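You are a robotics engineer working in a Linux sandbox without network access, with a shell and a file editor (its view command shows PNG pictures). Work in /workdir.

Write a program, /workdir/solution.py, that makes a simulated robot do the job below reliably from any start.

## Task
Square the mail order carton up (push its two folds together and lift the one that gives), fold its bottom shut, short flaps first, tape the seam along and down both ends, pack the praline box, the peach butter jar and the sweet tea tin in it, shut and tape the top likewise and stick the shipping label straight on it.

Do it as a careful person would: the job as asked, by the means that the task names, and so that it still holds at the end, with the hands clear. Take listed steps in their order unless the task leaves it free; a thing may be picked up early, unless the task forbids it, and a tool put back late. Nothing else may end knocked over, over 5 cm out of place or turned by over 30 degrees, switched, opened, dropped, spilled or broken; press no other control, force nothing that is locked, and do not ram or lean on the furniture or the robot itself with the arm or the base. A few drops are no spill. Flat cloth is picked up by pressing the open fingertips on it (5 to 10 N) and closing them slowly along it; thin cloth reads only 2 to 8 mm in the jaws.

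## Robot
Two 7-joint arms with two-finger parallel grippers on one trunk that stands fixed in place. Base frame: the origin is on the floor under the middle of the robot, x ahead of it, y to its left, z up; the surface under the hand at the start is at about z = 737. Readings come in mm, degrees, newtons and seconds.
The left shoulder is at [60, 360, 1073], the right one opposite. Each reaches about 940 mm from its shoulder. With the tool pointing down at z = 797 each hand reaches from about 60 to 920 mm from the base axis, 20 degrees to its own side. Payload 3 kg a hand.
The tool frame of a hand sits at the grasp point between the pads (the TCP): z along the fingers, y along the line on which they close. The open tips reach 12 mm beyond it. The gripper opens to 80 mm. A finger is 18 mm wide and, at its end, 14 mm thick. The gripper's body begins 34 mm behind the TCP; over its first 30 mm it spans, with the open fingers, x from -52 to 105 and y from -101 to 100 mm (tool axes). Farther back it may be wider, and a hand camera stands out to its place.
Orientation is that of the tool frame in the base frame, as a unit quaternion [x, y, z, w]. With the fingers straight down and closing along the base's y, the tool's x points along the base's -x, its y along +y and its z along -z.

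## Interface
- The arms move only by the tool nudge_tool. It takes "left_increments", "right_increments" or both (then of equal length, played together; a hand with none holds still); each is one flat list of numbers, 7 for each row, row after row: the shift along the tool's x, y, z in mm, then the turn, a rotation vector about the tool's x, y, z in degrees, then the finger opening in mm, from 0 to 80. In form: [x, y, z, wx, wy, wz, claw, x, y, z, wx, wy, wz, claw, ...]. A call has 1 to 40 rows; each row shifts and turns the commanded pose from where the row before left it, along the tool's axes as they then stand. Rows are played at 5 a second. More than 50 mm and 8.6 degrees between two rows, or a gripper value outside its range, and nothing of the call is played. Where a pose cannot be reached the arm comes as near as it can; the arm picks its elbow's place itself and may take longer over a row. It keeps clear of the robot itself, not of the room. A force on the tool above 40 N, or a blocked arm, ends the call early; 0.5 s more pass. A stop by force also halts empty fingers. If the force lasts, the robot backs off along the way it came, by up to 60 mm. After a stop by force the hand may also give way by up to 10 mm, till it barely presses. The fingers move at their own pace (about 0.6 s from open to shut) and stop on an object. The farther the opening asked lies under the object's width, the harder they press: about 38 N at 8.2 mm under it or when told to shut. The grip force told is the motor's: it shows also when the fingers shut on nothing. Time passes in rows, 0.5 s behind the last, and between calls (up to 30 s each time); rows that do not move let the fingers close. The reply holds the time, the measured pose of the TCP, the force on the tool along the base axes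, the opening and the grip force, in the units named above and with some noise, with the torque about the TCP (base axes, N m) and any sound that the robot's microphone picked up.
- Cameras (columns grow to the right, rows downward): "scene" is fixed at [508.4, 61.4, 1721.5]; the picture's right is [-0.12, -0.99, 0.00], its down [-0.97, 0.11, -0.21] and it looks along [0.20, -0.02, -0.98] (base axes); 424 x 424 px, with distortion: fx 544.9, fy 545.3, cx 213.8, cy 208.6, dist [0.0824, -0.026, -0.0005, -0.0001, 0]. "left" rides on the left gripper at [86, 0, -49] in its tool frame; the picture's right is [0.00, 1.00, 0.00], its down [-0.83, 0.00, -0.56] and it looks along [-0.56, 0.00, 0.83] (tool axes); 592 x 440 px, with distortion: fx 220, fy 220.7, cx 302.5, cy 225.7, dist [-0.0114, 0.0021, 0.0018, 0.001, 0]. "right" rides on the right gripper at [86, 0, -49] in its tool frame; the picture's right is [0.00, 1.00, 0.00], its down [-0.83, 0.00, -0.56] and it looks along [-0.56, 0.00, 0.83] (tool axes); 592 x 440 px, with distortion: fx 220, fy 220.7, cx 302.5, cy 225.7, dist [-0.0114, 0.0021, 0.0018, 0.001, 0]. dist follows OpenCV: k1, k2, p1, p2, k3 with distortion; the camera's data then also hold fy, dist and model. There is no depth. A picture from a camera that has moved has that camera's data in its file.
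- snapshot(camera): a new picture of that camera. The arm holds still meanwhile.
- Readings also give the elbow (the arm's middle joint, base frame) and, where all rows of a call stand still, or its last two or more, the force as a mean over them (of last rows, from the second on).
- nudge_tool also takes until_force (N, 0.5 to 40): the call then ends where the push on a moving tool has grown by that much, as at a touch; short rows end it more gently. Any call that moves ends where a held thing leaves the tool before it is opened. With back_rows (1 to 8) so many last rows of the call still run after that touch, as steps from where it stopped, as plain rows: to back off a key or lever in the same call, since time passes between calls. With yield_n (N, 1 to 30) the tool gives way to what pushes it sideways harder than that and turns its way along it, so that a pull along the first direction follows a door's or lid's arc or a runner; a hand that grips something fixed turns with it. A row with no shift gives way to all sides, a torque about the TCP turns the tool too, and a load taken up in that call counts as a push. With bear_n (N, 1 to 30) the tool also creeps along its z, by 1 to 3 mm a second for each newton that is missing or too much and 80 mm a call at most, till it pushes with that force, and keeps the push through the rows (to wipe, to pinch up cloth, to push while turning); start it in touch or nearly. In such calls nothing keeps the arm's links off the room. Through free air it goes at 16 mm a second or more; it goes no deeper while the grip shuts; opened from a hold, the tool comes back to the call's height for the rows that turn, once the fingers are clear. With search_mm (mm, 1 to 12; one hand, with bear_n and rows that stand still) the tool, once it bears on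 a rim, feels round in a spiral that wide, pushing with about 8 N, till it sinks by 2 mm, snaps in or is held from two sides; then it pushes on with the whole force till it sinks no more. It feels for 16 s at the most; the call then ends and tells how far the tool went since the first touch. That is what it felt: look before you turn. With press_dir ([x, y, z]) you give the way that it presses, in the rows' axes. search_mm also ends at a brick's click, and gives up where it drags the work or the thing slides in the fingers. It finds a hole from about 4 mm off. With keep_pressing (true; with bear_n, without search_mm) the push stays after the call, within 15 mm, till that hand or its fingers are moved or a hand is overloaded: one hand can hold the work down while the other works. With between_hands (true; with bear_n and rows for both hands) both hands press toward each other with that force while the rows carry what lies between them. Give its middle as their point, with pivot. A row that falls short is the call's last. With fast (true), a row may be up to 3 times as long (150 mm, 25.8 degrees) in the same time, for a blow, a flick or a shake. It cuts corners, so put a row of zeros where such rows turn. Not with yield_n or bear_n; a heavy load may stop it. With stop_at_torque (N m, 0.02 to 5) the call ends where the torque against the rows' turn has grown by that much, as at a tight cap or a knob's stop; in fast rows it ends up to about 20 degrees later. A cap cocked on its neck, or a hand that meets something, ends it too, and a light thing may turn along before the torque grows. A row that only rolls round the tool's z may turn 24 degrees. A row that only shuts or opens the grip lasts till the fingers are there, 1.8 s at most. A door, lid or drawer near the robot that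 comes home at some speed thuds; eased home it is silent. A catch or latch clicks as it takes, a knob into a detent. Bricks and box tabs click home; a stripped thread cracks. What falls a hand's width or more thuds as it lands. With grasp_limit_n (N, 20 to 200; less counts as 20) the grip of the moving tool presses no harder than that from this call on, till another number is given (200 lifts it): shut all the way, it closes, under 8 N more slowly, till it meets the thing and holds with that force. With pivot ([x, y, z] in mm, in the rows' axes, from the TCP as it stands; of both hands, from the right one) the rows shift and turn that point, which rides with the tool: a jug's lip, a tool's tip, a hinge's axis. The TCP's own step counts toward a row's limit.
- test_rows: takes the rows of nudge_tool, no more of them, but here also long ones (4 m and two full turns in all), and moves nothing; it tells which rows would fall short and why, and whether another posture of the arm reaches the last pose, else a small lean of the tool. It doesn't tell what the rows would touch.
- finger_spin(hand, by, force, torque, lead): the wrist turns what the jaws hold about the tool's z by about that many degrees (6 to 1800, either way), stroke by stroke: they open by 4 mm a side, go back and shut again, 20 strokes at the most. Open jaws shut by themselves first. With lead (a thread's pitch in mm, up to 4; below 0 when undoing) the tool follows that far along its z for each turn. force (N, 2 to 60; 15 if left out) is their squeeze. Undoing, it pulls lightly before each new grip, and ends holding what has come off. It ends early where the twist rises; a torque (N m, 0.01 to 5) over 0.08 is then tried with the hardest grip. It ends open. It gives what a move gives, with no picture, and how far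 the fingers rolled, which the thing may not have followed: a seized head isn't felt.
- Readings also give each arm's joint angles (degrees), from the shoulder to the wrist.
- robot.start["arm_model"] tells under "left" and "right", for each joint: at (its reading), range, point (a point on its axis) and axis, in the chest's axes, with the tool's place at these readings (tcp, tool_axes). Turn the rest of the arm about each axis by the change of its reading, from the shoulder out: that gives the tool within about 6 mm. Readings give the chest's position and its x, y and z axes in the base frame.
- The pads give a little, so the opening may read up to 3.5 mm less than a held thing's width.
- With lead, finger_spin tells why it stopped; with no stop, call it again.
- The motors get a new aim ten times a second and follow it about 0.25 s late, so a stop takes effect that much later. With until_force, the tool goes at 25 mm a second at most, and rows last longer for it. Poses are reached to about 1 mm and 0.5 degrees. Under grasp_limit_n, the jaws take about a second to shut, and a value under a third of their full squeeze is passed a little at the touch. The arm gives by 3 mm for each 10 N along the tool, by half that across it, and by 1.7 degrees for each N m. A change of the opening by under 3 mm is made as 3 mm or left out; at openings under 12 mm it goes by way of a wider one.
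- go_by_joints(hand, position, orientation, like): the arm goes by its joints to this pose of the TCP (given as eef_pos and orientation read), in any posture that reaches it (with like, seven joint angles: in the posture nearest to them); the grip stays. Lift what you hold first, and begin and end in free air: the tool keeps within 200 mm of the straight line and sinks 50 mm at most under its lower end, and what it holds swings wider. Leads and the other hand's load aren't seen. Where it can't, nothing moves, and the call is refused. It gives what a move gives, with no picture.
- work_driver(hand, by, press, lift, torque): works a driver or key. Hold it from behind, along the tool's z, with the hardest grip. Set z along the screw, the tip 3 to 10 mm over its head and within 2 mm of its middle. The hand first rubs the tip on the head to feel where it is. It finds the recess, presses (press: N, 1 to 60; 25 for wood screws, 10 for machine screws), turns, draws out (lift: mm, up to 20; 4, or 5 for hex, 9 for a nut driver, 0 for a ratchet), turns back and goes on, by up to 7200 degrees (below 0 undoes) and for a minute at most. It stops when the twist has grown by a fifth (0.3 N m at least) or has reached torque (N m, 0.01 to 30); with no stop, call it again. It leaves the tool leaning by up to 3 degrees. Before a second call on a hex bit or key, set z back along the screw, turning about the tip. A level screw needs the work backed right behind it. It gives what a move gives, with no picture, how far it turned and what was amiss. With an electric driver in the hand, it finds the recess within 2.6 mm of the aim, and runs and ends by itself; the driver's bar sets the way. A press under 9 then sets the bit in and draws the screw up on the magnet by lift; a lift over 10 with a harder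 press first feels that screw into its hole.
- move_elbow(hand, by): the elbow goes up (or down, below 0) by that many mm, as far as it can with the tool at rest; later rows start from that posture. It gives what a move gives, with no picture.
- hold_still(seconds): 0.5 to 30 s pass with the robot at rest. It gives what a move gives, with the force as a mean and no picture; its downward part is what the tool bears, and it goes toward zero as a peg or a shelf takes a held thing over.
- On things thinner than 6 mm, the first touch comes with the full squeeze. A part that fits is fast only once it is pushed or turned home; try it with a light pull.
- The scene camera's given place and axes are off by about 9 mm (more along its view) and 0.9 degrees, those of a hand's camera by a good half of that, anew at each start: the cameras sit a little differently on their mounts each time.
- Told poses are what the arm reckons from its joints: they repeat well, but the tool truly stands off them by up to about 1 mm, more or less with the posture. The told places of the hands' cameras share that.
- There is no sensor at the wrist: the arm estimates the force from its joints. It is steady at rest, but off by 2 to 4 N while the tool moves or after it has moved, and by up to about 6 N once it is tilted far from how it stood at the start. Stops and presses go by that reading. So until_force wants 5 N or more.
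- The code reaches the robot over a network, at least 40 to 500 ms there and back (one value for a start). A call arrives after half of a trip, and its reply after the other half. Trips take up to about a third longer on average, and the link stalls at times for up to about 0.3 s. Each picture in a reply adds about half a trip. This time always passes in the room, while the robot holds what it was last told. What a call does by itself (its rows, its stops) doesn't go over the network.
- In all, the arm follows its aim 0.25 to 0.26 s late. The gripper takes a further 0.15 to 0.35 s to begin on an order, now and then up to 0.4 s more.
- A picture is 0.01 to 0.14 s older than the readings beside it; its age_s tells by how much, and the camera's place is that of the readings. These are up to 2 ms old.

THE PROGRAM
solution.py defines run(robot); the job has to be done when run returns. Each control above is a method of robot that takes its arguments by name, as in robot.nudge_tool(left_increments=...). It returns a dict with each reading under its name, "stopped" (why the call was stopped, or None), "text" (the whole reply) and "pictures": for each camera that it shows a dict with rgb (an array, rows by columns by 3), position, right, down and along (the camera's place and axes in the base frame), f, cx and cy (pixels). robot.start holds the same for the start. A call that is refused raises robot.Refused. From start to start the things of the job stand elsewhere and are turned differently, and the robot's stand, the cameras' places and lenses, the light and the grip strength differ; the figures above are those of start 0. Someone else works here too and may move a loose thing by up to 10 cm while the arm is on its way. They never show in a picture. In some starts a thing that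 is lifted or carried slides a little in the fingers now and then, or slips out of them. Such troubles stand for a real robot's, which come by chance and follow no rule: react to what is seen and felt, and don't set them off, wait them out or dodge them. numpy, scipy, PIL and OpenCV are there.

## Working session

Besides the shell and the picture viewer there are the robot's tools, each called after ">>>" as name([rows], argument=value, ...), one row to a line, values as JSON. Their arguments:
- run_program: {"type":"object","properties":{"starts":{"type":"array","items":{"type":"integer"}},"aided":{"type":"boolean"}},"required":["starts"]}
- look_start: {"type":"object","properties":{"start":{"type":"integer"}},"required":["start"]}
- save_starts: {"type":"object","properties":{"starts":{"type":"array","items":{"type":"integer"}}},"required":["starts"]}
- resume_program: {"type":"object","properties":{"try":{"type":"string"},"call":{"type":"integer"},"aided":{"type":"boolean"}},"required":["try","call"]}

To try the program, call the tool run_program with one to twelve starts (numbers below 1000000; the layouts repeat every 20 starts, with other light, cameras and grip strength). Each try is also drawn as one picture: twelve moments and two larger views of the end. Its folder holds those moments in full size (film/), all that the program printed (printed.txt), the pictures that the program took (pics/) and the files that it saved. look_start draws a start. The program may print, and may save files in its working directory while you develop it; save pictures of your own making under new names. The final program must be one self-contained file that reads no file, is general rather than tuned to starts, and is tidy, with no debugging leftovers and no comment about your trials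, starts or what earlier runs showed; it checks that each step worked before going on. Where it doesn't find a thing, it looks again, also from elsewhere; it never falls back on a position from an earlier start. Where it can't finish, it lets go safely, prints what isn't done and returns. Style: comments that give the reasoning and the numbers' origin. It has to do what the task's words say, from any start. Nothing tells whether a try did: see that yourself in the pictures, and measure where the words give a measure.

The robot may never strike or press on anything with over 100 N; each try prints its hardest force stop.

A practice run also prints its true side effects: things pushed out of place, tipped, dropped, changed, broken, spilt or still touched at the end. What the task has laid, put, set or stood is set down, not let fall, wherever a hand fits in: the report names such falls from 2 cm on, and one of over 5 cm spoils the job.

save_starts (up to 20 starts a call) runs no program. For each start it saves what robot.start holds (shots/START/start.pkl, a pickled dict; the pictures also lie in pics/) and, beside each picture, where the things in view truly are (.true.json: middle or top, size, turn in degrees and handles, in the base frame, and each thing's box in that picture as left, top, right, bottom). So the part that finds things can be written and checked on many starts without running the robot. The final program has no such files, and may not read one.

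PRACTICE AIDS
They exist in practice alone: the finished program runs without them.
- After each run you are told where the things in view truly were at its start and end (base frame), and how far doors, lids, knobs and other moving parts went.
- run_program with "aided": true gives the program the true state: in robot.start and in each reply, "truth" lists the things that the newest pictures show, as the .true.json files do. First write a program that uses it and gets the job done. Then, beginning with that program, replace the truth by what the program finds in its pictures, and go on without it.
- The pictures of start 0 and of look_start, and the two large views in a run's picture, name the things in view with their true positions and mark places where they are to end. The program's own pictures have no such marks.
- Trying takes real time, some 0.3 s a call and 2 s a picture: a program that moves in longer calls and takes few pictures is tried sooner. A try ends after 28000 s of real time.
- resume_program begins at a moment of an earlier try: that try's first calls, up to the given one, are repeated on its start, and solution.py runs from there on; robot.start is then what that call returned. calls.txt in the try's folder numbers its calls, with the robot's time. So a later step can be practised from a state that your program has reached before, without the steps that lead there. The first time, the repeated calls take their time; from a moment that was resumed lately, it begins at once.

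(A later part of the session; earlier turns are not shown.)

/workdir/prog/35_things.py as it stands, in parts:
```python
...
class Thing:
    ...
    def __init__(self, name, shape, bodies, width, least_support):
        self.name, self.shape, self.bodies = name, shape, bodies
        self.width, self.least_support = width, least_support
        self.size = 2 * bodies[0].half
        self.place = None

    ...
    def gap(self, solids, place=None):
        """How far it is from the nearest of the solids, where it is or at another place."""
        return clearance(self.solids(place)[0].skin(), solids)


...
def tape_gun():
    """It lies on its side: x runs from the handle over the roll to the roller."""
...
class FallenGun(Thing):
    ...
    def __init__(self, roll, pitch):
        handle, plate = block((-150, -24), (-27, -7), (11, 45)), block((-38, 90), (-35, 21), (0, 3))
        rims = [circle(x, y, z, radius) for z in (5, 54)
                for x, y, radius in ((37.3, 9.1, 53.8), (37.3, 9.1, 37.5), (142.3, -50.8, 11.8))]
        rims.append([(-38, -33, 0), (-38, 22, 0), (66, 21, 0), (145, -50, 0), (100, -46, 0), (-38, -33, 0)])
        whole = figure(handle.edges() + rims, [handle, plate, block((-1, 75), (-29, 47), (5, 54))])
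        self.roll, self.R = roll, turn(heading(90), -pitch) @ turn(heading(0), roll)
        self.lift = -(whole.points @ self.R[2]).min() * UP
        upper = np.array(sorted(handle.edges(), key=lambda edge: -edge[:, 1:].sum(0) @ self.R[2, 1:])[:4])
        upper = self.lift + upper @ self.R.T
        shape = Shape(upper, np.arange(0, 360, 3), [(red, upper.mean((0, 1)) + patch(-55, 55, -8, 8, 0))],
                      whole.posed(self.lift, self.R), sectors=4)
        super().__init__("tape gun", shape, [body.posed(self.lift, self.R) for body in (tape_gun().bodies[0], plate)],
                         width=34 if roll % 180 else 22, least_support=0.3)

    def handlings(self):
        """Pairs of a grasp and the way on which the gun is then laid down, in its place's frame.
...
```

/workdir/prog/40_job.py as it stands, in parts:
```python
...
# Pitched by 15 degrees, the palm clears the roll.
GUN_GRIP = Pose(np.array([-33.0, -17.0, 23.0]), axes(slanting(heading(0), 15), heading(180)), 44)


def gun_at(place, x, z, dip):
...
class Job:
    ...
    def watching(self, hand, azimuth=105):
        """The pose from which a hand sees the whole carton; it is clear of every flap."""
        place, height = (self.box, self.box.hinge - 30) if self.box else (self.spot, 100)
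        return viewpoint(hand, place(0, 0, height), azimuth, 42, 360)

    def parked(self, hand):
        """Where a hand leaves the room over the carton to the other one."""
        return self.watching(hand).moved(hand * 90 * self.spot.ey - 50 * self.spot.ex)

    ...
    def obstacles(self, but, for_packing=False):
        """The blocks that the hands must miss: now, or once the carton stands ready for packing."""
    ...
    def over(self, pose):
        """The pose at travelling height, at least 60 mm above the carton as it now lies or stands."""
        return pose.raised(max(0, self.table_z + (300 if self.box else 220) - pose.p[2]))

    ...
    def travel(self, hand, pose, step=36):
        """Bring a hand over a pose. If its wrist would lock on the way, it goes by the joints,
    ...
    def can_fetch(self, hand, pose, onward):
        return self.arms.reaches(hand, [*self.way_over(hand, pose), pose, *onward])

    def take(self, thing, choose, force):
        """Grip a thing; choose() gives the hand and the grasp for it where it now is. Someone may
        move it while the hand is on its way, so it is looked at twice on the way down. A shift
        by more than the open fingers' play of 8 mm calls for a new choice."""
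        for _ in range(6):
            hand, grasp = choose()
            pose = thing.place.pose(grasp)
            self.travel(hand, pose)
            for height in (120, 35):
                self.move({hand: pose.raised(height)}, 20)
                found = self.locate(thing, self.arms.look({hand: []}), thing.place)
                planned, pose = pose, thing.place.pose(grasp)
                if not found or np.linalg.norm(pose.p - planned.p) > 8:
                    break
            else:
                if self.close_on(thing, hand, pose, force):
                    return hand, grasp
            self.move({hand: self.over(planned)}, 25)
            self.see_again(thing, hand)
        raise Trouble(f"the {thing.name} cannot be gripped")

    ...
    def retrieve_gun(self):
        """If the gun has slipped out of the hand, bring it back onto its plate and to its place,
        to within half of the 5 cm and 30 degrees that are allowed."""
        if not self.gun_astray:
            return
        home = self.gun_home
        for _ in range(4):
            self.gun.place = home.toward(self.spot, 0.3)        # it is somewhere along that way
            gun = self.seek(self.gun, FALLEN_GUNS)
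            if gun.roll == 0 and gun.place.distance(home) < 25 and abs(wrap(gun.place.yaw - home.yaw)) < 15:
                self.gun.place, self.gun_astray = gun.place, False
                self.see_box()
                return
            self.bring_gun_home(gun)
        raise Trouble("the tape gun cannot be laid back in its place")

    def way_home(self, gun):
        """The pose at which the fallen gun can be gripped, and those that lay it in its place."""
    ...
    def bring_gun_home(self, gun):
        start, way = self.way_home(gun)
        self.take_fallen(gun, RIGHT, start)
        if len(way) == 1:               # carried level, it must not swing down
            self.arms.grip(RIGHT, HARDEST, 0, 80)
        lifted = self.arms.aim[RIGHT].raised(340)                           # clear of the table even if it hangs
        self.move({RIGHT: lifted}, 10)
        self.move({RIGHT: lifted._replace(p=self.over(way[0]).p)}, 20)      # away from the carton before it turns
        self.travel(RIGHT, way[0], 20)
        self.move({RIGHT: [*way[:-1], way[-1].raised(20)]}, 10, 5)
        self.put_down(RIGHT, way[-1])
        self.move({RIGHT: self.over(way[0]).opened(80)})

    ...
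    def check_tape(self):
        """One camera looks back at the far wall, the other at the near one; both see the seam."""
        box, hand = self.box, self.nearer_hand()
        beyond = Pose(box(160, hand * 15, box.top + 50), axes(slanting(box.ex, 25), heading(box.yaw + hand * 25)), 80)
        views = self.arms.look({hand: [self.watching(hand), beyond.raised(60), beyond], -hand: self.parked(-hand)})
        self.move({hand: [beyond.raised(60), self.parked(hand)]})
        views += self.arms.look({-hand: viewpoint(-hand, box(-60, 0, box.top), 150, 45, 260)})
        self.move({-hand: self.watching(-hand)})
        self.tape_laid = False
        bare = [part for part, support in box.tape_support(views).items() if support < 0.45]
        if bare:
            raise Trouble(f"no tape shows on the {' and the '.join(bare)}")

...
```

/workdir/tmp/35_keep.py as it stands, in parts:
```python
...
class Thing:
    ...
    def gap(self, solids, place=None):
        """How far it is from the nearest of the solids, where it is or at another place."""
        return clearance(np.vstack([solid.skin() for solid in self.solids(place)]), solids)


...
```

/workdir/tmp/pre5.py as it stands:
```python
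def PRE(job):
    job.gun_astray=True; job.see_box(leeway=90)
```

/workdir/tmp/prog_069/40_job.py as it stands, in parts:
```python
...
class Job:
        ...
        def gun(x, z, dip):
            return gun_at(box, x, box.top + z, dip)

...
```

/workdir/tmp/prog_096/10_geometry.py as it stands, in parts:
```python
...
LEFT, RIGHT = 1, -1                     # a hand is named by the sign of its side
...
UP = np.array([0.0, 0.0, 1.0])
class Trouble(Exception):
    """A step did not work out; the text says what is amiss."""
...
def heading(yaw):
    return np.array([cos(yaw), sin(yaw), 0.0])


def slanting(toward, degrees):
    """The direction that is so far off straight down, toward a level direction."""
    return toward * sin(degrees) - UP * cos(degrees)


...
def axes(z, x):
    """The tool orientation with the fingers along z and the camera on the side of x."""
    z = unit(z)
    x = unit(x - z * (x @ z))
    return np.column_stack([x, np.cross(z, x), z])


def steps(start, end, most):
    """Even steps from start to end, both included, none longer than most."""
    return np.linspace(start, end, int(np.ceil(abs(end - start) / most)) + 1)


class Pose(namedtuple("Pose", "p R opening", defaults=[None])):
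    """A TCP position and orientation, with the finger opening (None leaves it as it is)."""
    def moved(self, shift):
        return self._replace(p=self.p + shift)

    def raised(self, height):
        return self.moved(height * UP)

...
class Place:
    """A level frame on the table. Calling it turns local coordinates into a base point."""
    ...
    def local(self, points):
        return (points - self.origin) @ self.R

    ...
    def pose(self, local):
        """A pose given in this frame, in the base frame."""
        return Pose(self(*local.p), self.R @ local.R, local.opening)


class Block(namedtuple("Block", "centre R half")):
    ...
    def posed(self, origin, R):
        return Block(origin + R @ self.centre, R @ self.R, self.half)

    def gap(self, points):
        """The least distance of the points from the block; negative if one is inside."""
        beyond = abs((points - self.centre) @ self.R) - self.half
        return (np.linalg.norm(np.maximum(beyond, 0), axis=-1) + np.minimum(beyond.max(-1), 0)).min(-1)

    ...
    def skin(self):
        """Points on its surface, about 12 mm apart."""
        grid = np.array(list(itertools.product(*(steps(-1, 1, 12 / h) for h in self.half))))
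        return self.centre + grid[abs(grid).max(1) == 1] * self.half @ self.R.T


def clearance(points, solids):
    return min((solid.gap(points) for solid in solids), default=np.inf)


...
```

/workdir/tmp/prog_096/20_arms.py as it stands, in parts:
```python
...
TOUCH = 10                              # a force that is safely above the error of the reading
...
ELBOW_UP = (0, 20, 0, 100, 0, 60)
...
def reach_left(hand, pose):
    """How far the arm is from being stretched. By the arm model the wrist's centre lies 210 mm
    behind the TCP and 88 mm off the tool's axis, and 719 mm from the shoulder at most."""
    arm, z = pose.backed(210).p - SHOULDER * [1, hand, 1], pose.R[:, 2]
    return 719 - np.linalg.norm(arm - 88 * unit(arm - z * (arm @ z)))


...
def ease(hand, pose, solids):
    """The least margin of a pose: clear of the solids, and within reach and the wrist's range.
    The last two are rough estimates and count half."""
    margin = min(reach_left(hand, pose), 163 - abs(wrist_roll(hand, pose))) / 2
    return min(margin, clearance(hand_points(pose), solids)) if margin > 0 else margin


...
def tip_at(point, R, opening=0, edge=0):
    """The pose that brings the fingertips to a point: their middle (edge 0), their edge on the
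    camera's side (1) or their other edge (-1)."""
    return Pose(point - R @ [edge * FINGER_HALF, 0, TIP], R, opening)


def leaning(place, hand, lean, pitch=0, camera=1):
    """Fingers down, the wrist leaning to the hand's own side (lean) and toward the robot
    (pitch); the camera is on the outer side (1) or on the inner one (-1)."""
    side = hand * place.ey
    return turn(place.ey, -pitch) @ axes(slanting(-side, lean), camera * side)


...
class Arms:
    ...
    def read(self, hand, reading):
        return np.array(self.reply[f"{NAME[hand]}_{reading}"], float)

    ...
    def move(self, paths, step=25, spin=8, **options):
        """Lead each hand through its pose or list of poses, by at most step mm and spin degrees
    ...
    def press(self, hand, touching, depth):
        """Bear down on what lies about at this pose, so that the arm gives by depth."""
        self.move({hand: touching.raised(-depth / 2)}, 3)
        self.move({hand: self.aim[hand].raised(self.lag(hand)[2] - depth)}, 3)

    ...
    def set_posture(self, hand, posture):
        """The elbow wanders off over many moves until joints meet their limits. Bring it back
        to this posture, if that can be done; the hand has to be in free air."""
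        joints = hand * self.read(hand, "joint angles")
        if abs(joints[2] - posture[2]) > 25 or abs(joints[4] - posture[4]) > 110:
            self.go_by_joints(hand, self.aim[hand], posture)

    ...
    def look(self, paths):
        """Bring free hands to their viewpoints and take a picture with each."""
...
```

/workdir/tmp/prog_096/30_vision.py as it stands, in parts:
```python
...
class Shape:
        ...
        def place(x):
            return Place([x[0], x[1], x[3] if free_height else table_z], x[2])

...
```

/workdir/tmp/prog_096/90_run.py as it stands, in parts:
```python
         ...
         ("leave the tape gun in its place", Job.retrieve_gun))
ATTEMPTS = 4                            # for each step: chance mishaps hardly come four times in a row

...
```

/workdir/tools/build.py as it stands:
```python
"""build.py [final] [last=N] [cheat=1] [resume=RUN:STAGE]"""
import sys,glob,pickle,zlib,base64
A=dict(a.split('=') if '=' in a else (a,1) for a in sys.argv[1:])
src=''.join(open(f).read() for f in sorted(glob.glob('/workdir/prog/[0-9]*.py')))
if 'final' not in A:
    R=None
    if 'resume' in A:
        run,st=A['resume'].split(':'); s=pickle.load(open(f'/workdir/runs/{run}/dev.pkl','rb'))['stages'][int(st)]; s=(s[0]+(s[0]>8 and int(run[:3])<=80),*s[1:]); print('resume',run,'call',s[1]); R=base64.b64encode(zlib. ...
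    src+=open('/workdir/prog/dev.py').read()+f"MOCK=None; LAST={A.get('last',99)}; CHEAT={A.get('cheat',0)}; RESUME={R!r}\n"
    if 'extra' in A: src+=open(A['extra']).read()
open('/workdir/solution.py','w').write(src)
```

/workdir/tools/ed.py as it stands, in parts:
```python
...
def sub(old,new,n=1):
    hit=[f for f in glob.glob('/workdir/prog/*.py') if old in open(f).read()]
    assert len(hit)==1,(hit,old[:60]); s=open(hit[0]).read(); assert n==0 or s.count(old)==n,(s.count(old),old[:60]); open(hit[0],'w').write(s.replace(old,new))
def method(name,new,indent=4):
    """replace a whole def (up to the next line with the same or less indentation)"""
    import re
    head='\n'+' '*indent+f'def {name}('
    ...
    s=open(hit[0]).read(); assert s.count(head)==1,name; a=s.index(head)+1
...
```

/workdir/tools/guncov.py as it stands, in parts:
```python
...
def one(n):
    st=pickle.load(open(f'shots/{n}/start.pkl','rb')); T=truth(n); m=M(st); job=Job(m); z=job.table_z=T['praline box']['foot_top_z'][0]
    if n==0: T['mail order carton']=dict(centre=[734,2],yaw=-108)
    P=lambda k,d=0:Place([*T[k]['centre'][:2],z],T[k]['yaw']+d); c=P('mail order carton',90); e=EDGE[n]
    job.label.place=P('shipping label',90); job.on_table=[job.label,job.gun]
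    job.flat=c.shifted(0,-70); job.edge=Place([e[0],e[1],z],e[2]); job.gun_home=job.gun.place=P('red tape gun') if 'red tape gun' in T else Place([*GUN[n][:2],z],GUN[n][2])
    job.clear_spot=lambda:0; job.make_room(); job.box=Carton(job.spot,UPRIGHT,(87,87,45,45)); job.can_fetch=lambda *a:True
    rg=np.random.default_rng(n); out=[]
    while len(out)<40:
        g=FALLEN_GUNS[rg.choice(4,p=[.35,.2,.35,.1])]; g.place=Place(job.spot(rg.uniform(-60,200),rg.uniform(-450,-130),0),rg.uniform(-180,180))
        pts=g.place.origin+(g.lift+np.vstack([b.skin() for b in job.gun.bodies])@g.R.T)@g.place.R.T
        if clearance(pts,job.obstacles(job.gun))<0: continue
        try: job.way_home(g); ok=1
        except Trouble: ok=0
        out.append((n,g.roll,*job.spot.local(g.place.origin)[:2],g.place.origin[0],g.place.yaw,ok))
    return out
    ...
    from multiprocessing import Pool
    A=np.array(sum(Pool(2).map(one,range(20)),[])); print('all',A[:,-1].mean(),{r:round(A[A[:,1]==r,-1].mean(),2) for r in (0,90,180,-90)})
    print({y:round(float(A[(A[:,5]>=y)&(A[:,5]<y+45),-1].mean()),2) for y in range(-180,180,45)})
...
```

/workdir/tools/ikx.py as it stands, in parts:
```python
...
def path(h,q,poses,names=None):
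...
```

```bash
cd /workdir && export OMP_NUM_THREADS=1 && cat tools/ed.py | head -30 && python - <<'E'
import sys; sys.path.insert(0,'tools'); from ed import *
sub('''        views = self.arms.look({hand: [self.watching(hand), beyond.raised(60), beyond], -hand: self.parked(-hand)})
        self.move({hand: [beyond.raised(60), self.parked(hand)]})''','''        self.move({hand: self.watching(hand), -hand: self.parked(-hand)}, 36)
        views = self.arms.look({hand: [beyond.raised(60), beyond]})
        self.move({hand: [beyond.raised(60), self.parked(hand)]})
        self.arms.set_posture(-hand, ELBOW_UP)''')
sub('''        return clearance(self.solids(place)[0].skin(), solids)''','''        return clearance(np.vstack([solid.skin() for solid in self.solids(place)]), solids)''')
sub('''[body.posed(self.lift, self.R) for body in (tape_gun().bodies[0], plate)]''','''[body.posed(self.lift, self.R) for body in (*tape_gun().bodies, plate)]''')
sub('''        for _ in range(4):
            self.gun.place = home.toward''','''        for _ in range(6):
            self.gun.place = home.toward''')
method('way_home','''    def ways_home(self, gun, place):
        """The poses at which the fallen gun can be gripped at this place, each with those that
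        then lay it where it belongs."""
        solids = self.obstacles(self.gun)
        for grasp, laying in gun.handlings():
            start, (*way, end) = place.pose(grasp), map(self.gun_home.pose, laying)
            if ease(RIGHT, start, solids + gun.solids(place)) > 2:
                # If a good stands under the palm, the handle's end is let go that much higher.
                ends = (pose for pose in map(end.raised, steps(0, 60, 4)) if ease(RIGHT, pose, solids) > 2)
                if end := next(ends, None):
                    yield start, [*way, end]

    def slide_gun_free(self, gun):
        """Press the fingertips on the fallen gun's roll (14 N) and slide it to the nearest place
        where it can be gripped. Its centre of mass stays 60 mm inside the table's edge."""
        solids, start = self.obstacles(self.gun), gun.place
        on_roll = tip_at(start(*gun.crown), leaning(self.spot, RIGHT, 0, 20), 16)
        for distance, direction in itertools.product((60, 90, 120, 150), (225, 245, 205, 270, 180, 300, 150, 330)):
            way = [Place(start.origin + d * heading(direction), start.yaw) for d in steps(30, distance, 30)]
            if (self.edge.local(way[-1].origin)[0] > 60 and all(gun.gap(solids, place) > 0 for place in way)
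                    and all(any(self.ways_home(gun, place)) for place in way[-2:])):
                self.travel(RIGHT, on_roll)
                self.move({RIGHT: [on_roll.raised(30), on_roll.raised(-10)]}, 5, until_force=TOUCH)
                self.arms.press(RIGHT, self.arms.aim[RIGHT], 8)
                self.move({RIGHT: self.arms.aim[RIGHT].moved(distance * heading(direction))}, 5)
                self.move({RIGHT: self.over(self.arms.aim[RIGHT])}, 16)
                return
        raise Trouble("the tape gun has fallen where the hand cannot get at it")
''')
sub('''        start, way = self.way_home(gun)
        self.take_fallen''','''        for start, way in self.ways_home(gun, gun.place):
            if self.can_fetch(RIGHT, start, []):
                break
        else:
            self.slide_gun_free(gun)
            return
        self.take_fallen''')
sub('''        upper = np.array(sorted(handle''','''        self.crown = self.lift + self.R @ [37.3, 9.1, 27] + (54 if roll % 180 else 27) * UP      # the roll's top
        upper = np.array(sorted(handle''')
sub('''ATTEMPTS = 4                            # for each step: chance mishaps hardly come four times in a row''','''ATTEMPTS = 5                            # for each step: chance mishaps hardly come five times in a row''')
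E
grep -n "\.gap(" prog/*.py; grep -n "def steps" -A5 prog/10_geometry.py; grep -n "def clearance" -A10 prog/10_geometry.py
python - <<'E'
s=open('/workdir/tools/guncov.py').read()
s=s.replace("""        try: job.way_home(g); ok=1
        except Trouble: ok=0
""","""        ok=2*any(job.ways_home(g,g.place))
        if not ok:
            job.travel=job.move=job.arms.press=lambda *a,**k:0
            try: job.slide_gun_free(g); ok=1 if ease(RIGHT,tip_at(g.place(*g.crown),leaning(job.spot,RIGHT,0,20),16),job.obstacles(job.gun))>0 else -1
            except Trouble: ok=0
""")
s=s[:s.index("    A=np.array(sum")]+"""    A=np.array(sum(Pool(2).map(one,range(20)),[])); print({k:(A[:,-1]==k).mean() for k in (2,1,0,-1)})
    for k in (1,0,-1): print(k,np.int_(A[A[:,-1]==k][::max(1,int((A[:,-1]==k).sum()//14)),:-1]).tolist())
"""
open('/workdir/tools/guncov.py','w').write(s)
E
time python tools/guncov.py
```

```text
"""tiny edit helper: sub(file, old, new)"""
import glob
def sub(old,new,n=1):
    hit=[f for f in glob.glob('/workdir/prog/*.py') if old in open(f).read()]
    assert len(hit)==1,(hit,old[:60]); s=open(hit[0]).read(); assert n==0 or s.count(old)==n,(s.count(old),old[:60]); open(hit[0],'w').write(s.replace(old,new))
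def method(name,new,indent=4):
    """replace a whole def (up to the next line with the same or less indentation)"""
    import re
    head='\n'+' '*indent+f'def {name}('
    hit=[f for f in glob.glob('/workdir/prog/[0-9]*.py') if head in open(f).read()]; assert len(hit)==1,(name,hit)
    s=open(hit[0]).read(); assert s.count(head)==1,name; a=s.index(head)+1
    m=re.search(r'\n+(?= {0,%d}[^ \n])|\n*\Z'%indent,s[a:]); open(hit[0],'w').write(s[:a]+new.strip('\n')+s[a+m.start():])
prog/10_geometry.py:174:    return min((solid.gap(points) for solid in solids), default=np.inf)
prog/40_job.py:426:            if good in self.on_table and not (good.gap(zones) > margin
prog/40_job.py:445:                    and good.gap(zones, place) > 5 and good.gap(others, place) > 22
prog/40_job.py:458:                    and all(good.gap(solids, place.toward(goal, f)) > 0 for f in (0.5, 1))):
prog/40_job.py:937:            if (self.edge.local(way[-1].origin)[0] > 60 and all(gun.gap(solids, place) > 0 for place in way)
prog/40_job.py:1164:            if parcel.gap(box.local(swept)) > 10:
prog/40_job.py:1166:            shift = next(s for s in itertools.count(0, 5) if parcel.gap(box.local(swept + s * self.edge.ey)) > 22)
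87:def steps(start, end, most):
88-    """Even steps from start to end, both included, none longer than most."""
89-    return np.linspace(start, end, int(np.ceil(abs(end - start) / most)) + 1)
90-
91-
92-class Pose(namedtuple("Pose", "p R opening", defaults=[None])):
173:def clearance(points, solids):
174-    return min((solid.gap(points) for solid in solids), default=np.inf)
175-
176-
177-def block(xs, ys, zs):
178-    """The upright block that spans these three ranges."""
179-    low, high = np.sort(np.array([xs, ys, zs], float)).T
180-    return Block((low + high) / 2, np.eye(3), (high - low) / 2)
{2: np.float64(0.6425), 1: np.float64(0.0625), 0: np.float64(0.295), -1: np.float64(0.0)}
1 [[0, 0, 156, -198, 805, -93], [1, 180, 163, -169, 808, -10], [2, 0, 109, -145, 766, -124], [4, 180, 81, -161, 722, -8], [4, 0, 116, -130, 754, -4], [5, 180, 27, -196, 663, -36], [6, 0, 76, -150, 685, -24], [7, 0, 178, -181, 803, -139], [12, 0, 183, -242, 860, 133], [12, 180, 53, -203, 727, -24], [13, 180, 28, -145, 686, -22], [14, 180, -59, -153, 575, -47], [15, 0, 176, -300, 843, 168], [15, 180, 2, -216, 681, -45], [16, 180, 188, -421, 838, -122], [18, 180, 112, -154, 729, -154], [19, 180, 183, -442, 860, -130]]
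0 [[0, 90, 183, -188, 832, -179], [1, 90, -58, -366, 573, -28], [2, 90, 149, -186, 804, 16], [4, -90, 72, -137, 711, -150], [5, 90, 147, -374, 786, -64], [6, -90, 31, -229, 633, -107], [8, 90, 70, -210, 690, -68], [9, 90, 65, -178, 683, 39], [10, -90, -30, -330, 571, -137], [11, 90, 14, -256, 647, 36], [13, 90, 154, -184, 810, -150], [14, 90, 144, -268, 768, -21], [16, 90, 161, -236, 831, -99], [18, 90, 126, -360, 724, -150], [19, 90, 99, -221, 767, 43]]
-1 []
real	4m1.112s
user	7m18.555s
sys	0m0.100s
```

```bash
cd /workdir && export OMP_NUM_THREADS=1 && python - <<'E'
import sys; sys.path.insert(0,'tools'); from ed import *
sub('''        super().__init__("tape gun", shape, [body.posed(self.lift, self.R) for body in (*tape_gun().bodies, plate)],
                         width=34 if roll % 180 else 22, least_support=0.3)''','''        reel, _, nose = tape_gun().bodies
        super().__init__("tape gun", shape, [body.posed(self.lift, self.R) for body in (reel, handle, nose, plate)],
                         width=34 if roll % 180 else 22, least_support=0.3)''')
E
time python tools/guncov.py; cat tools/drop_src.py | head -60
```

```text
{2: np.float64(0.8625), 1: np.float64(0.135), 0: np.float64(0.0025), -1: np.float64(0.0)}
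1 [[0, 90, 183, -188, 832, -179], [0, -90, -27, -173, 624, -158], [2, -90, 190, -430, 831, -104], [3, 90, 137, -168, 800, -143], [4, 180, 178, -375, 836, -151], [5, -90, 128, -191, 763, -124], [7, -90, 175, -267, 796, -127], [8, 90, 141, -207, 761, -156], [10, 90, 185, -264, 792, -134], [12, 180, 190, -372, 875, 141], [13, 90, 135, -324, 781, -114], [15, 180, 152, -339, 814, -163], [16, 180, 148, -402, 800, 170], [16, 0, 106, -157, 784, -154], [19, 90, 160, -177, 826, -25], [19, -90, 153, -384, 828, -124]]
0 [[5, 90, 193, -162, 828, 123], [17, 90, 115, -190, 724, -122]]
-1 []

# practice only: let the gun fall after so many rows of its carry
_ga=Spy.__getattr__
def _getattr(s,name):
    f=_ga(s,name)
    if name!='nudge_tool': return f
    def g(**k):
        D=vars(s)
        if 'drops' not in D:
            p=np.array(s.start['pictures']['left']['position']) if 'left' in s.start.get('pictures',{}) else np.zeros(3)
            D['drops']=list(next((n for q,n in DROPS if q is None or np.linalg.norm(p-q)<2),[])); D['rows']=0
        names=[x.name for x in traceback.extract_stack()]
        if RIGHT not in s.job.arms.held: D['rows']=0
        elif s.drops and ('take_gun' in names or 'lay_tape' in names) and 'right_increments' in k:
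            rows=np.reshape(k['right_increments'],(-1,7)); n=s.drops[0]-s.rows; D['rows']+=len(rows)
            if n<len(rows):
                log('== DROP',s.drops.pop(0)); rows=np.vstack([rows[:n+3],np.zeros((4,7))]); rows[n:,6]=27
                f(right_increments=rows.ravel().tolist()); r=f(right_increments=[0]*14)
                return dict(r,stopped='(right hand): the held thing left')
        return f(**k)
    return g
Spy.__getattr__=_getattr
real	0m26.388s
user	0m47.361s
sys	0m0.101s
```

```bash
cd /workdir && export OMP_NUM_THREADS=1 && python tools/build.py resume=096_start235:116 extra=tmp/pre5.py && cat tools/drops.py
```

```text
resume 096_start235 call 557
"""drops.py START:N,N ... [+file] -> tmp/x.py"""
import sys,glob,json
T=[]; more=''
for a in sys.argv[1:]:
    if a[0]=='+': more+=open(a[1:]).read(); continue
    s,n=a.split(':'); T.append((None if s=='any' else json.load(open(glob.glob(f'/workdir/runs/07[01]_start{s}/pics/000_left.json')[0]))['position'],eval(f'[{n}]')))
open('/workdir/tmp/x.py','w').write(open('/workdir/tools/drop_src.py').read()+f'DROPS={T}\n'+more)
```

>>> resume_program(try="096_start235", call=557)

```text
start 235: the program ran to its end; ended at 1513 s after 219 calls; force stops 0; side effects: none; picture: runs/098_start235/film.png
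truly, at the start (base frame, mm): mail order carton middle [741.0, 34.0, 742.0], turned -94.0 degrees; praline box middle [756.0, 222.0, 760.0], turned 118.0 degrees; mail order carton inside top [697.0, 37.0, 813.0], turned -94.0 degrees; peach butter jar middle [735.0, -243.0, 773.0], turned -81.0 degrees; sweet tea tin middle [748.0, 338.0, 773.0], turned -155.0 degrees; shipping label middle [847.0, 235.0, 815.0], turned -89.0 degrees; mail order carton right bottom flap middle [648.0, -130.0, 744.0], turned to -0.0 degrees (shut 90.0, open 0.0); mail order carton back bottom flap middle [646.0, -100.0, 751.0], turned to 0.0 degrees (shut 90.0, open 0.0); mail order carton back wall middle [732.0, -105.0, 751.0], turned to 178.0 degrees (shut 90.0, open 0.0); mail order carton back top flap middle [818.0, -111.0, 751.0], turned to 0.0 degrees (shut 90.0, open 0.0); mail order carton left bottom flap middle [661.0, 69.0, 748.0], turned to 0.0 degrees (shut 90.0, open 0.0); mail order carton front bottom flap middle [655.0, 40.0, 742.0], turned to 0.0 degrees (shut 90.0, open 0.0); red tape gun middle [909.0, -361.0, 769.0], turned 8.0 degrees; mail order carton left wall middle [743.0, 64.0, 748.0], turned to 2.0 degrees (shut 90.0, open 0.0); mail order carton front top flap middle [827.0, 29.0, 742.0], turned to 0.0 degrees (shut 90.0, open 0.0); mail order carton left top flap middle [825.0, 59.0, 748.0], turned to 0.0 degrees (shut 90.0, open 0.0)
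truly, at the end (base frame, mm): mail order carton middle [704.0, -86.0, 792.0], turned 173.0 degrees; praline box middle [737.0, -20.0, 767.0], turned 172.0 degrees; mail order carton inside top [713.0, -14.0, 748.0], turned 173.0 degrees; shipping label middle [847.0, 235.0, 815.0], turned -89.0 degrees; mail order carton front top flap middle [707.0, -62.0, 870.0], turned to 41.1 degrees (shut 90.0, open 0.0); mail order carton back top flap middle [719.0, 33.0, 870.0], turned to 42.1 degrees (shut 90.0, open 0.0); mail order carton right top flap middle [647.0, -6.0, 842.0], turned to 86.0 degrees (shut 90.0, open 0.0); red tape gun middle [719.0, -338.0, 769.0], turned -162.0 degrees; mail order carton back wall middle [722.0, 57.0, 792.0], turned to 90.2 degrees (shut 90.0, open 0.0); mail order carton right wall middle [612.0, -1.0, 792.0], turned to 89.8 degrees (shut 90.0, open 0.0); mail order carton left top flap middle [779.0, -23.0, 842.0], turned to 85.9 degrees (shut 90.0, open 0.0); label feeder middle [878.0, 235.0, 777.0], turned -89.0 degrees; mail order carton front bottom flap middle [708.0, -50.0, 742.0], turned to 90.0 degrees (shut 90.0, open 0.0)
truly, parts that move: mail order carton right bottom flap turns from 90 (shut) to 0 (open) degrees: -0 at the start, -0 to -0 on the way, -0 at the end; mail order carton back bottom flap turns from 90 (shut) to 0 (open) degrees: 0 at the start, 0 to 0 on the way, 0 at the end; mail order carton back wall turns from 90 (shut) to 0 (open) degrees: 178 at the start, 90.2 to 178 on the way, 90.2 at the end; mail order carton back top flap turns from 90 (shut) to 0 (open) degrees: 0 at the start, 0 to 42.2 on the way, 42.1 at the end; mail order carton left bottom flap turns from 90 (shut) to 0 (open) degrees: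 0 at the start, 0 to 0 on the way, 0 at the end; mail order carton front bottom flap turns from 90 (shut) to 0 (open) degrees: 0 at the start, 0 to 90 on the way, 90 at the end; mail order carton left wall turns from 90 (shut) to 0 (open) degrees: 2 at the start, 2 to 89.8 on the way, 89.8 at the end; mail order carton front top flap turns from 90 (shut) to 0 (open) degrees: 0 at the start, 0 to 41.3 on the way, 41.1 at the end
Trying to tape the top: the right hand cannot get there.
Trying to tape the top: the right hand cannot get there.
Trying to tape the top: the right hand cannot get there.
Trying to tape the top: the right hand cannot get there.
Trying to tape the top: the right hand cannot get there.
```

```bash
cd /workdir && grep -v "seek\|see_box\|FIT" runs/098_start235/log.txt | head -28 | cut -c1-230
```

```text
== STAGE 16 tape call 557
#563 travel:1378 nu t1066 l[0,0,-1]F[0,-1,-2]w80 r[0,0,0]F[-1,0,1]w80  
#565 travel:1378 nu t1068 l[0,0,0]F[1,-1,-4]w80 r[-1,-1,1]F[-2,1,1]w80  
#576 travel:1378 nu t1091 l[0,1,0]F[0,-2,-4]w80 r[1,1,0]F[-2,1,0]w50  
#577 slide_gun_free:2000 nu t1100 l[0,1,0]F[0,-2,-4]w80 r[1,0,0]F[0,0,0]w16  
#578 slide_gun_free:2000 nu t1102 l[0,1,0]F[0,-1,-3]w80 r[1,0,19]F[-1,0,1]w16  {'stopped': 'stopped in row 8 (right hand): the force on the tool changed by as much as was asked; the commanded pose now l'}
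#579 slide_gun_free:2001 nu t1103 l[0,0,0]F[0,-1,-3]w80 r[0,0,4]F[-3,-1,7]w16  
#580 slide_gun_free:2001 nu t1104 l[0,0,0]F[0,-1,-3]w80 r[0,0,8]F[-5,-1,14]w16  
#581 slide_gun_free:2002 nu t1110 l[0,0,0]F[0,-1,-2]w80 r[3,1,8]F[3,3,15]w15  
#582 slide_gun_free:2003 nu t1114 l[0,0,0]F[0,-1,-2]w80 r[-2,-1,-1]F[-2,0,-1]w16  
#584 travel:1378 nu t1115 l[0,-1,0]F[0,-1,-2]w80 r[-2,-1,-1]F[-2,0,0]w16  
#586 travel:1378 nu t1117 l[0,-1,0]F[1,0,-2]w80 r[-2,-1,-2]F[1,-2,2]w80  
#598 travel:1378 nu t1140 l[0,0,0]F[0,0,0]w80 r[0,0,1]F[-2,-1,1]w42  
#599 close_on:1406 nu t1149 l[0,0,0]F[0,0,0]w80 r[2,0,-1]F[-1,1,0]w42  
#600 close_on:1406 nu t1153 l[0,0,0]F[0,0,0]w80 r[2,0,-1]F[-1,2,0]w42  
#601 close_on:1407 nu t1155 l[0,0,0]F[0,0,0]w80 r[2,0,-1]F[-2,2,3]w22  
#602 bring_gun_home:2016 nu t1157 l[0,0,0]F[0,0,0]w80 r[2,0,-1]F[-1,1,3]w22  
#603 bring_gun_home:2018 nu t1164 l[0,0,0]F[0,-1,0]w80 r[1,0,-17]F[-2,-1,-4]w22  {'right hand out of reach, app': 'row 33 (row 33: the arm is stretched; short by 7.0 mm and 0.0 degrees)'}
== TROUBLE Unreachable('the right hand cannot get there') ['tape:1907', 'retrieve_gun:1975', 'bring_gun_home:2018', 'move:343']
#605 travel:1378 nu t1166 l[0,0,0]F[-1,-1,-1]w80 r[-1,0,0]F[-2,1,-3]w22  
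#606 put_down:1417 nu t1170 l[0,0,0]F[-1,-1,-2]w80 r[-2,-1,-1]F[-3,1,-3]w22  
#607 put_down:1418 nu t1173 l[0,0,0]F[-2,-1,-2]w80 r[-3,-1,0]F[-3,0,0]w22  
#608 put_down:1421 nu t1174 l[0,0,0]F[-1,-1,-2]w80 r[-3,-1,-1]F[-2,1,0]w36  
#609 put_down:1423 nu t1176 l[0,0,0]F[-1,-1,-3]w80 r[-3,-1,-1]F[-4,-1,0]w36  
#610 back_off:1231 nu t1177 l[0,0,0]F[-1,-1,-3]w80 r[-3,-1,0]F[-3,-1,0]w50  
#611 back_off:1234 nu t1179 l[0,0,0]F[-1,-1,-3]w80 r[-3,-1,0]F[-3,0,-1]w50  
#612 back_off:1235 nu t1182 l[0,0,0]F[0,0,-2]w80 r[-2,0,-1]F[0,1,0]w50  
#613 back_off:1231 nu t1184 l[0,0,0]F[0,0,-2]w80 r[0,0,0]F[0,1,0]w50  
```

```bash
cd /workdir && export OMP_NUM_THREADS=1 && python - <<'E'
import sys; sys.path.insert(0,'tools'); from ed import *
sub('''            if ease(RIGHT, start, solids + gun.solids(place)) > 2:
''','''            stretch = min(reach_left(RIGHT, pose) for pose in (start.raised(GUN_LIFT), *way, self.over(end)))
            if min(stretch, ease(RIGHT, start, solids + gun.solids(place))) > 2:
''')
sub('''            if self.can_fetch(RIGHT, start, []):
                break''','''            if self.can_fetch(RIGHT, start, [start.raised(GUN_LIFT)]):
                break''')
sub('''        lifted = self.arms.aim[RIGHT].raised(340)                           # clear of the table even if it hangs
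        self.move({RIGHT: lifted}, 10)
        self.move({RIGHT: lifted._replace(p=self.over(way[0]).p)}, 20)      # away from the carton before it turns
''','''        lifted = self.arms.aim[RIGHT].raised(GUN_LIFT)
        aside = max(0, lifted.p[1] - self.spot.origin[1] + 260)     # away from the carton before it turns
        self.move({RIGHT: [lifted, lifted.moved(aside * heading(-90))]}, 10)
''')
sub('''GUN_GRIP = Pose(np.array([-33.0, -17.0, 23.0]), axes(slanting(heading(0), 15), heading(180)), 44)
''','''GUN_GRIP = Pose(np.array([-33.0, -17.0, 23.0]), axes(slanting(heading(0), 15), heading(180)), 44)
GUN_LIFT = 340                          # lifted so far, it clears the goods even if it hangs by its handle's end
''')
sub("stretch = min(reach_left","reach = min(reach_left"); sub("if min(stretch, ease","if min(reach, ease")
E
python tools/guncov.py | cut -c1-400; python tools/build.py resume=096_start235:116 extra=tmp/pre5.py
```

```text
{2: np.float64(0.8175), 1: np.float64(0.17), 0: np.float64(0.0125), -1: np.float64(0.0)}
1 [[0, 0, 156, -198, 805, -93], [1, 0, 192, -284, 829, -138], [2, 90, 18, -253, 670, -77], [3, -90, 102, -255, 758, 169], [4, 90, 115, -297, 767, -101], [5, 90, 125, -253, 762, 158], [7, -90, 146, -250, 768, 176], [8, 90, 141, -207, 761, -156], [10, 90, 17, -141, 637, -31], [12, 180, 133, -146, 804, -150], [13, -90, 196, -358, 840, 112], [14, 180, -59, -153, 575, -47], [16, 180, 148, -402, 800, 17
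0 [[0, 90, 183, -188, 832, -179], [5, 90, 193, -162, 828, 123], [12, 90, 181, -367, 866, -112], [13, 90, 154, -184, 810, -150], [13, -90, 199, -246, 850, -138], [15, 180, 152, -339, 814, -163], [15, 180, 184, -444, 833, 140], [15, 0, 176, -300, 843, 168], [17, 90, 115, -190, 724, -122], [19, -90, 197, -222, 865, -113]]
-1 []
resume 096_start235 call 557
```

>>> resume_program(try="096_start235", call=557)

```text
start 235: the program ran to its end; ended at 1521 s after 213 calls; force stops 0; side effects: none; picture: runs/099_start235/film.png
truly, at the start (base frame, mm): mail order carton middle [741.0, 34.0, 742.0], turned -94.0 degrees; praline box middle [756.0, 222.0, 760.0], turned 118.0 degrees; mail order carton inside top [697.0, 37.0, 813.0], turned -94.0 degrees; peach butter jar middle [735.0, -243.0, 773.0], turned -81.0 degrees; sweet tea tin middle [748.0, 338.0, 773.0], turned -155.0 degrees; shipping label middle [847.0, 235.0, 815.0], turned -89.0 degrees; mail order carton right bottom flap middle [648.0, -130.0, 744.0], turned to -0.0 degrees (shut 90.0, open 0.0); mail order carton back bottom flap middle [646.0, -100.0, 751.0], turned to 0.0 degrees (shut 90.0, open 0.0); mail order carton back wall middle [732.0, -105.0, 751.0], turned to 178.0 degrees (shut 90.0, open 0.0); mail order carton back top flap middle [818.0, -111.0, 751.0], turned to 0.0 degrees (shut 90.0, open 0.0); mail order carton left bottom flap middle [661.0, 69.0, 748.0], turned to 0.0 degrees (shut 90.0, open 0.0); mail order carton front bottom flap middle [655.0, 40.0, 742.0], turned to 0.0 degrees (shut 90.0, open 0.0); red tape gun middle [909.0, -361.0, 769.0], turned 8.0 degrees; mail order carton left wall middle [743.0, 64.0, 748.0], turned to 2.0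 degrees (shut 90.0, open 0.0); mail order carton front top flap middle [827.0, 29.0, 742.0], turned to 0.0 degrees (shut 90.0, open 0.0); mail order carton left top flap middle [825.0, 59.0, 748.0], turned to 0.0 degrees (shut 90.0, open 0.0)
truly, at the end (base frame, mm): mail order carton middle [704.0, -85.0, 792.0], turned 172.0 degrees; shipping label middle [707.0, -47.0, 845.0], turned -98.0 degrees; mail order carton front top flap middle [708.0, -50.0, 843.0], turned to 90.3 degrees (shut 90.0, open 0.0); mail order carton back top flap middle [717.0, 22.0, 843.0], turned to 90.3 degrees (shut 90.0, open 0.0); mail order carton right top flap middle [647.0, -5.0, 839.0], turned to 89.9 degrees (shut 90.0, open 0.0); mail order carton left top flap middle [778.0, -23.0, 839.0], turned to 89.9 degrees (shut 90.0, open 0.0); mail order carton back wall middle [722.0, 57.0, 792.0], turned to 90.2 degrees (shut 90.0, open 0.0); mail order carton right wall middle [612.0, -1.0, 792.0], turned to 89.8 degrees (shut 90.0, open 0.0); mail order carton left wall middle [814.0, -27.0, 792.0], turned to 89.8 degrees (shut 90.0, open 0.0); label feeder middle [878.0, 235.0, 777.0], turned -89.0 degrees; red tape gun middle [906.0, -359.0, 769.0], turned 9.0 degrees
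truly, parts that move: mail order carton right bottom flap turns from 90 (shut) to 0 (open) degrees: -0 at the start, -0 to 89.7 on the way, 89.7 at the end; mail order carton back bottom flap turns from 90 (shut) to 0 (open) degrees: 0 at the start, 0 to 90 on the way, 90 at the end; mail order carton back wall turns from 90 (shut) to 0 (open) degrees: 178 at the start, 90.2 to 178 on the way, 90.2 at the end; mail order carton back top flap turns from 90 (shut) to 0 (open) degrees: 0 at the start, 0 to 90.3 on the way, 90.3 at the end; mail order carton left bottom flap turns from 90 (shut) to 0 (open) degrees: 0 at the start, 0 to 0 on the way, 0 at the end; mail order carton front bottom flap turns from 90 (shut) to 0 (open) degrees: 0 at the start, 0 to 90 on the way, 90 at the end; mail order carton left wall turns from 90 (shut) to 0 (open) degrees: 2 at the start, 2 to 89.8 on the way, 89.8 at the end; mail order carton front top flap turns from 90 (shut) to 0 (open) degrees: 0 at the start, 0 to 90.3 on the way, 90.3 at the end
Trying to tape the top: it has slipped out of the right hand.
```

```bash
cd /workdir && grep -v "seek\|see_box\|FIT Carton\|travel\|s0\.[012]" runs/099_start235/log.txt | grep -B14 -A26 "TROUBLE" | sed -E 's/ l\[[^w]*w80//' | cut -c1-170
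```

```text
== STAGE 16 tape call 557
  FIT shape [2, 3, 4] [825.4, -243.1, 741.1] 198.2 s0.55  2.3s
#577 slide_gun_free:2002 nu t1099 r[0,0,-1]F[-2,0,1]w16  
#578 slide_gun_free:2002 nu t1102 r[0,0,18]F[-2,0,1]w16  {'stopped': 'stopped in row 8 (right hand): the force on the tool changed by as much as was asked; the commanded 
#579 slide_gun_free:2003 nu t1103 r[0,0,4]F[-4,-1,8]w16  
#580 slide_gun_free:2003 nu t1104 r[0,0,8]F[-4,-1,14]w16  
#581 slide_gun_free:2004 nu t1111 r[3,0,8]F[2,4,16]w15  
#582 slide_gun_free:2005 nu t1114 r[-2,-1,-2]F[-2,2,0]w16  
  FIT shape [5, 6, 7] [719.2, -350.8, 741.1] 197.7 s0.56  2.2s
#599 close_on:1407 nu t1151 r[0,1,-1]F[-2,1,1]w42  
#600 close_on:1407 nu t1155 r[0,2,-1]F[-1,0,1]w42  
#601 close_on:1408 nu t1157 r[0,2,-1]F[-1,-1,1]w22  
#602 bring_gun_home:2018 nu t1158 r[0,2,-1]F[-1,0,2]w22  
#603 bring_gun_home:2021 nu t1161 r[1,1,-246]F[-2,1,1]w12  {'stopped': 'stopped in row 10 (right hand): the held thing left the tool; the commanded pose is now the measur
== TROUBLE Trouble('it has slipped out of the right hand') ['tape:1908', 'retrieve_gun:1976', 'bring_gun_home:2021', 'move:330', 'call:297']
#604 back_off:1232 nu t1162 r[0,0,0]F[-3,1,2]w26  
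#605 back_off:1235 nu t1164 r[0,0,0]F[-2,-1,-1]w26  
#606 back_off:1236 nu t1166 r[0,0,0]F[-1,1,-1]w26  
#607 back_off:1232 nu t1168 r[0,0,0]F[-1,1,0]w26  
  FIT shape [10, 11, 12] [715.6, -308.3, 741.1] 217.7 s0.57  2.4s
#632 close_on:1407 nu t1214 r[0,-1,-2]F[-1,0,0]w42  
#633 close_on:1407 nu t1218 r[0,-1,-2]F[-1,1,2]w42  
#634 close_on:1408 nu t1220 r[0,-1,-2]F[-1,1,2]w22  
#635 bring_gun_home:2018 nu t1221 r[0,-1,-2]F[-2,1,2]w22  
#636 bring_gun_home:2021 nu t1229 r[2,0,-1]F[-2,3,-3]w22  
#639 bring_gun_home:2023 nu t1242 r[0,-1,-2]F[-3,-1,-3]w22  
#640 put_down:1419 nu t1243 r[0,-1,-1]F[-2,-2,-1]w22  
#641 put_down:1422 nu t1245 r[0,-1,-2]F[-3,-1,1]w36  
#642 put_down:1424 nu t1247 r[0,0,-2]F[-1,1,0]w36  
#643 bring_gun_home:2025 nu t1250 r[0,0,-2]F[-2,1,0]w80  
  FIT shape [13, 14, 15] [910.2, -362.1, 741.1] 368.7 s0.61  2.5s
#661 hold_shut:1925 nu t1285 l[-1,0,-1]F[3,1,0]w72 r[0,0,0]F[-3,1,2]w80  
#662 hold_shut:1926 nu t1288 l[-1,-1,4]F[3,-1,7]w72 r[0,0,0]F[-2,2,1]w80  
#663 hold_shut:1928 nu t1289 l[-1,-1,3]F[4,-3,7]w52 r[0,0,0]F[-2,2,1]w80  
#664 hold_shut:1929 nu t1291 l[-1,-1,5]F[3,-1,10]w51 r[0,0,0]F[-2,2,1]w80  
#665 hold_shut:1929 nu t1292 l[-1,-1,9]F[1,1,16]w51 r[0,0,0]F[-2,1,1]w80  
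#672 take:1393 nu t1301 l[-1,-1,9]F[2,1,16]w51 r[1,1,-1]F[-2,0,0]w44  
#673 take:1394 ho t1302 l[-1,-1,9]F[1,1,17]w51 r[1,1,0]F[-2,0,1]w44  
  FIT gun [20] [909.8, -362.2, 741.1] 368.9 s0.75  0.8s
#675 take:1393 nu t1305 l[-1,-1,9]F[1,1,17]w51 r[1,0,1]F[-1,1,0]w44  
#676 take:1394 ho t1306 l[-1,-1,9]F[1,1,17]w51 r[0,0,0]F[-2,1,0]w44  
```

```bash
cd /workdir && ls runs | grep -E "^0(8[0-9]|9[0-9])" | tr '\n' ' ' ; echo; for r in 083 087; do grep -h "^DROPS" $(ls -d runs/${r}_* | head -1)/solution.py | cut -c1-600; done; for d in runs/083_* runs/087_*; do echo $d $(grep -h "== DROP" $d/log.txt | tr '\n' ' ') $(grep -c bring_gun_home $d/log.txt) $(tail -1 $d/log.txt | cut -c1-30); done; diff -r prog tmp/prog_096 | grep -c '^[<>]'
```

```text
080_start211 081_start212 082_start212 083_start200 083_start201 083_start203 083_start204 083_start205 083_start208 084_start200 084_start204 084_start205 085_start200 085_start203 085_start205 086_start203 086_start212 087_start201 087_start203 087_start206 087_start212 087_start217 088_start217 089_start217 090_start220 090_start221 090_start222 090_start223 090_start224 090_start225 090_start226 090_start227 090_start228 090_start229 091_start227 092_start227 093_start18 093_start2 093_start222 094_start2 095_start227 096_start230 096_start231 096_start232 096_start233 096_start234 096_start235 096_start236 096_start237 096_start238 096_start239 097_start235 098_start235 099_start235 
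DROPS=[([580.0, 200.8, 1055.3], [9, 16]), ([346.4, 315.1, 1134.8], [12, 20]), ([408.6, 204.6, 1054.7], [14, 7]), ([451.6, 253.8, 1132.8], [18, 11]), ([422.2, 157.0, 1056.7], [22, 13])]
runs/083_start200 == DROP ('sweet tea tin', 'set_aside') 2 == DROP ('peach butter jar', 'set_aside') 2 == DROP ('praline box', 'set_aside') 1 == DROP ('praline box', 'pack_good') 4 == DROP ('peach butter jar', 'pack_good') 3 == DROP ('sweet tea tin', 'pack_good') 12 0 == DONE
runs/083_start201 == DROP ('sweet tea tin', 'set_aside') 4 == DROP ('peach butter jar', 'set_aside') 4 0 #191 travel:1344 nu t258 l[0,0
runs/083_start203 == DROP ('peach butter jar', 'set_aside') 2 == DROP ('praline box', 'set_aside') 1 == DROP ('praline box', 'pack_good') 11 == DROP ('peach butter jar', 'pack_good') 10 0 #662 travel:1344 nu t1146 l[1,
runs/083_start204 == DROP ('sweet tea tin', 'set_aside') 3 == DROP ('peach butter jar', 'set_aside') 1 == DROP ('praline box', 'set_aside') 2 == DROP ('praline box', 'pack_good') 6 == DROP ('peach butter jar', 'pack_good') 8 == DROP ('sweet tea tin', 'pack_good') 9 0 == DONE
runs/083_start205 == DROP ('sweet tea tin', 'set_aside') 3 == DROP ('peach butter jar', 'set_aside') 2 == DROP ('praline box', 'set_aside') 1 == DROP ('praline box', 'pack_good') 7 == DROP ('peach butter jar', 'pack_good') 10 0 #737 travel:1344 nu t1268 l[0,
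runs/083_start208 == DROP ('sweet tea tin', 'set_aside') 3 == DROP ('peach butter jar', 'set_aside') 2 == DROP ('praline box', 'pack_good') 4 == DROP ('peach butter jar', 'pack_good') 10 0 #649 travel:1344 nu t1231 l[0,
runs/087_start201 == DROP 9 == DROP 16 10 == DONE
runs/087_start203 == DROP 12 == DROP 20 5 == DONE
runs/087_start206 == DROP 14 == DROP 7 10 == DONE
runs/087_start212 == DROP 18 == DROP 11 10 == DONE
runs/087_start217 == DROP 22 == DROP 13 10 == FAILED Refused('it found no
61
```

```bash
cd /workdir && export OMP_NUM_THREADS=1 && python tools/drops.py 201:9,16 203:13,19 206:14,7 212:18,11 217:22,13 && python tools/build.py last=9 extra=tmp/x.py && grep -n "^LAST\|^RESUME\|^DROPS" solution.py | cut -c1-120
```

```text
2524:DROPS=[([580.0, 200.8, 1055.3], [9, 16]), ([346.4, 315.1, 1134.8], [13, 19]), ([408.6, 204.6, 1054.7], [14, 7]), ([
```

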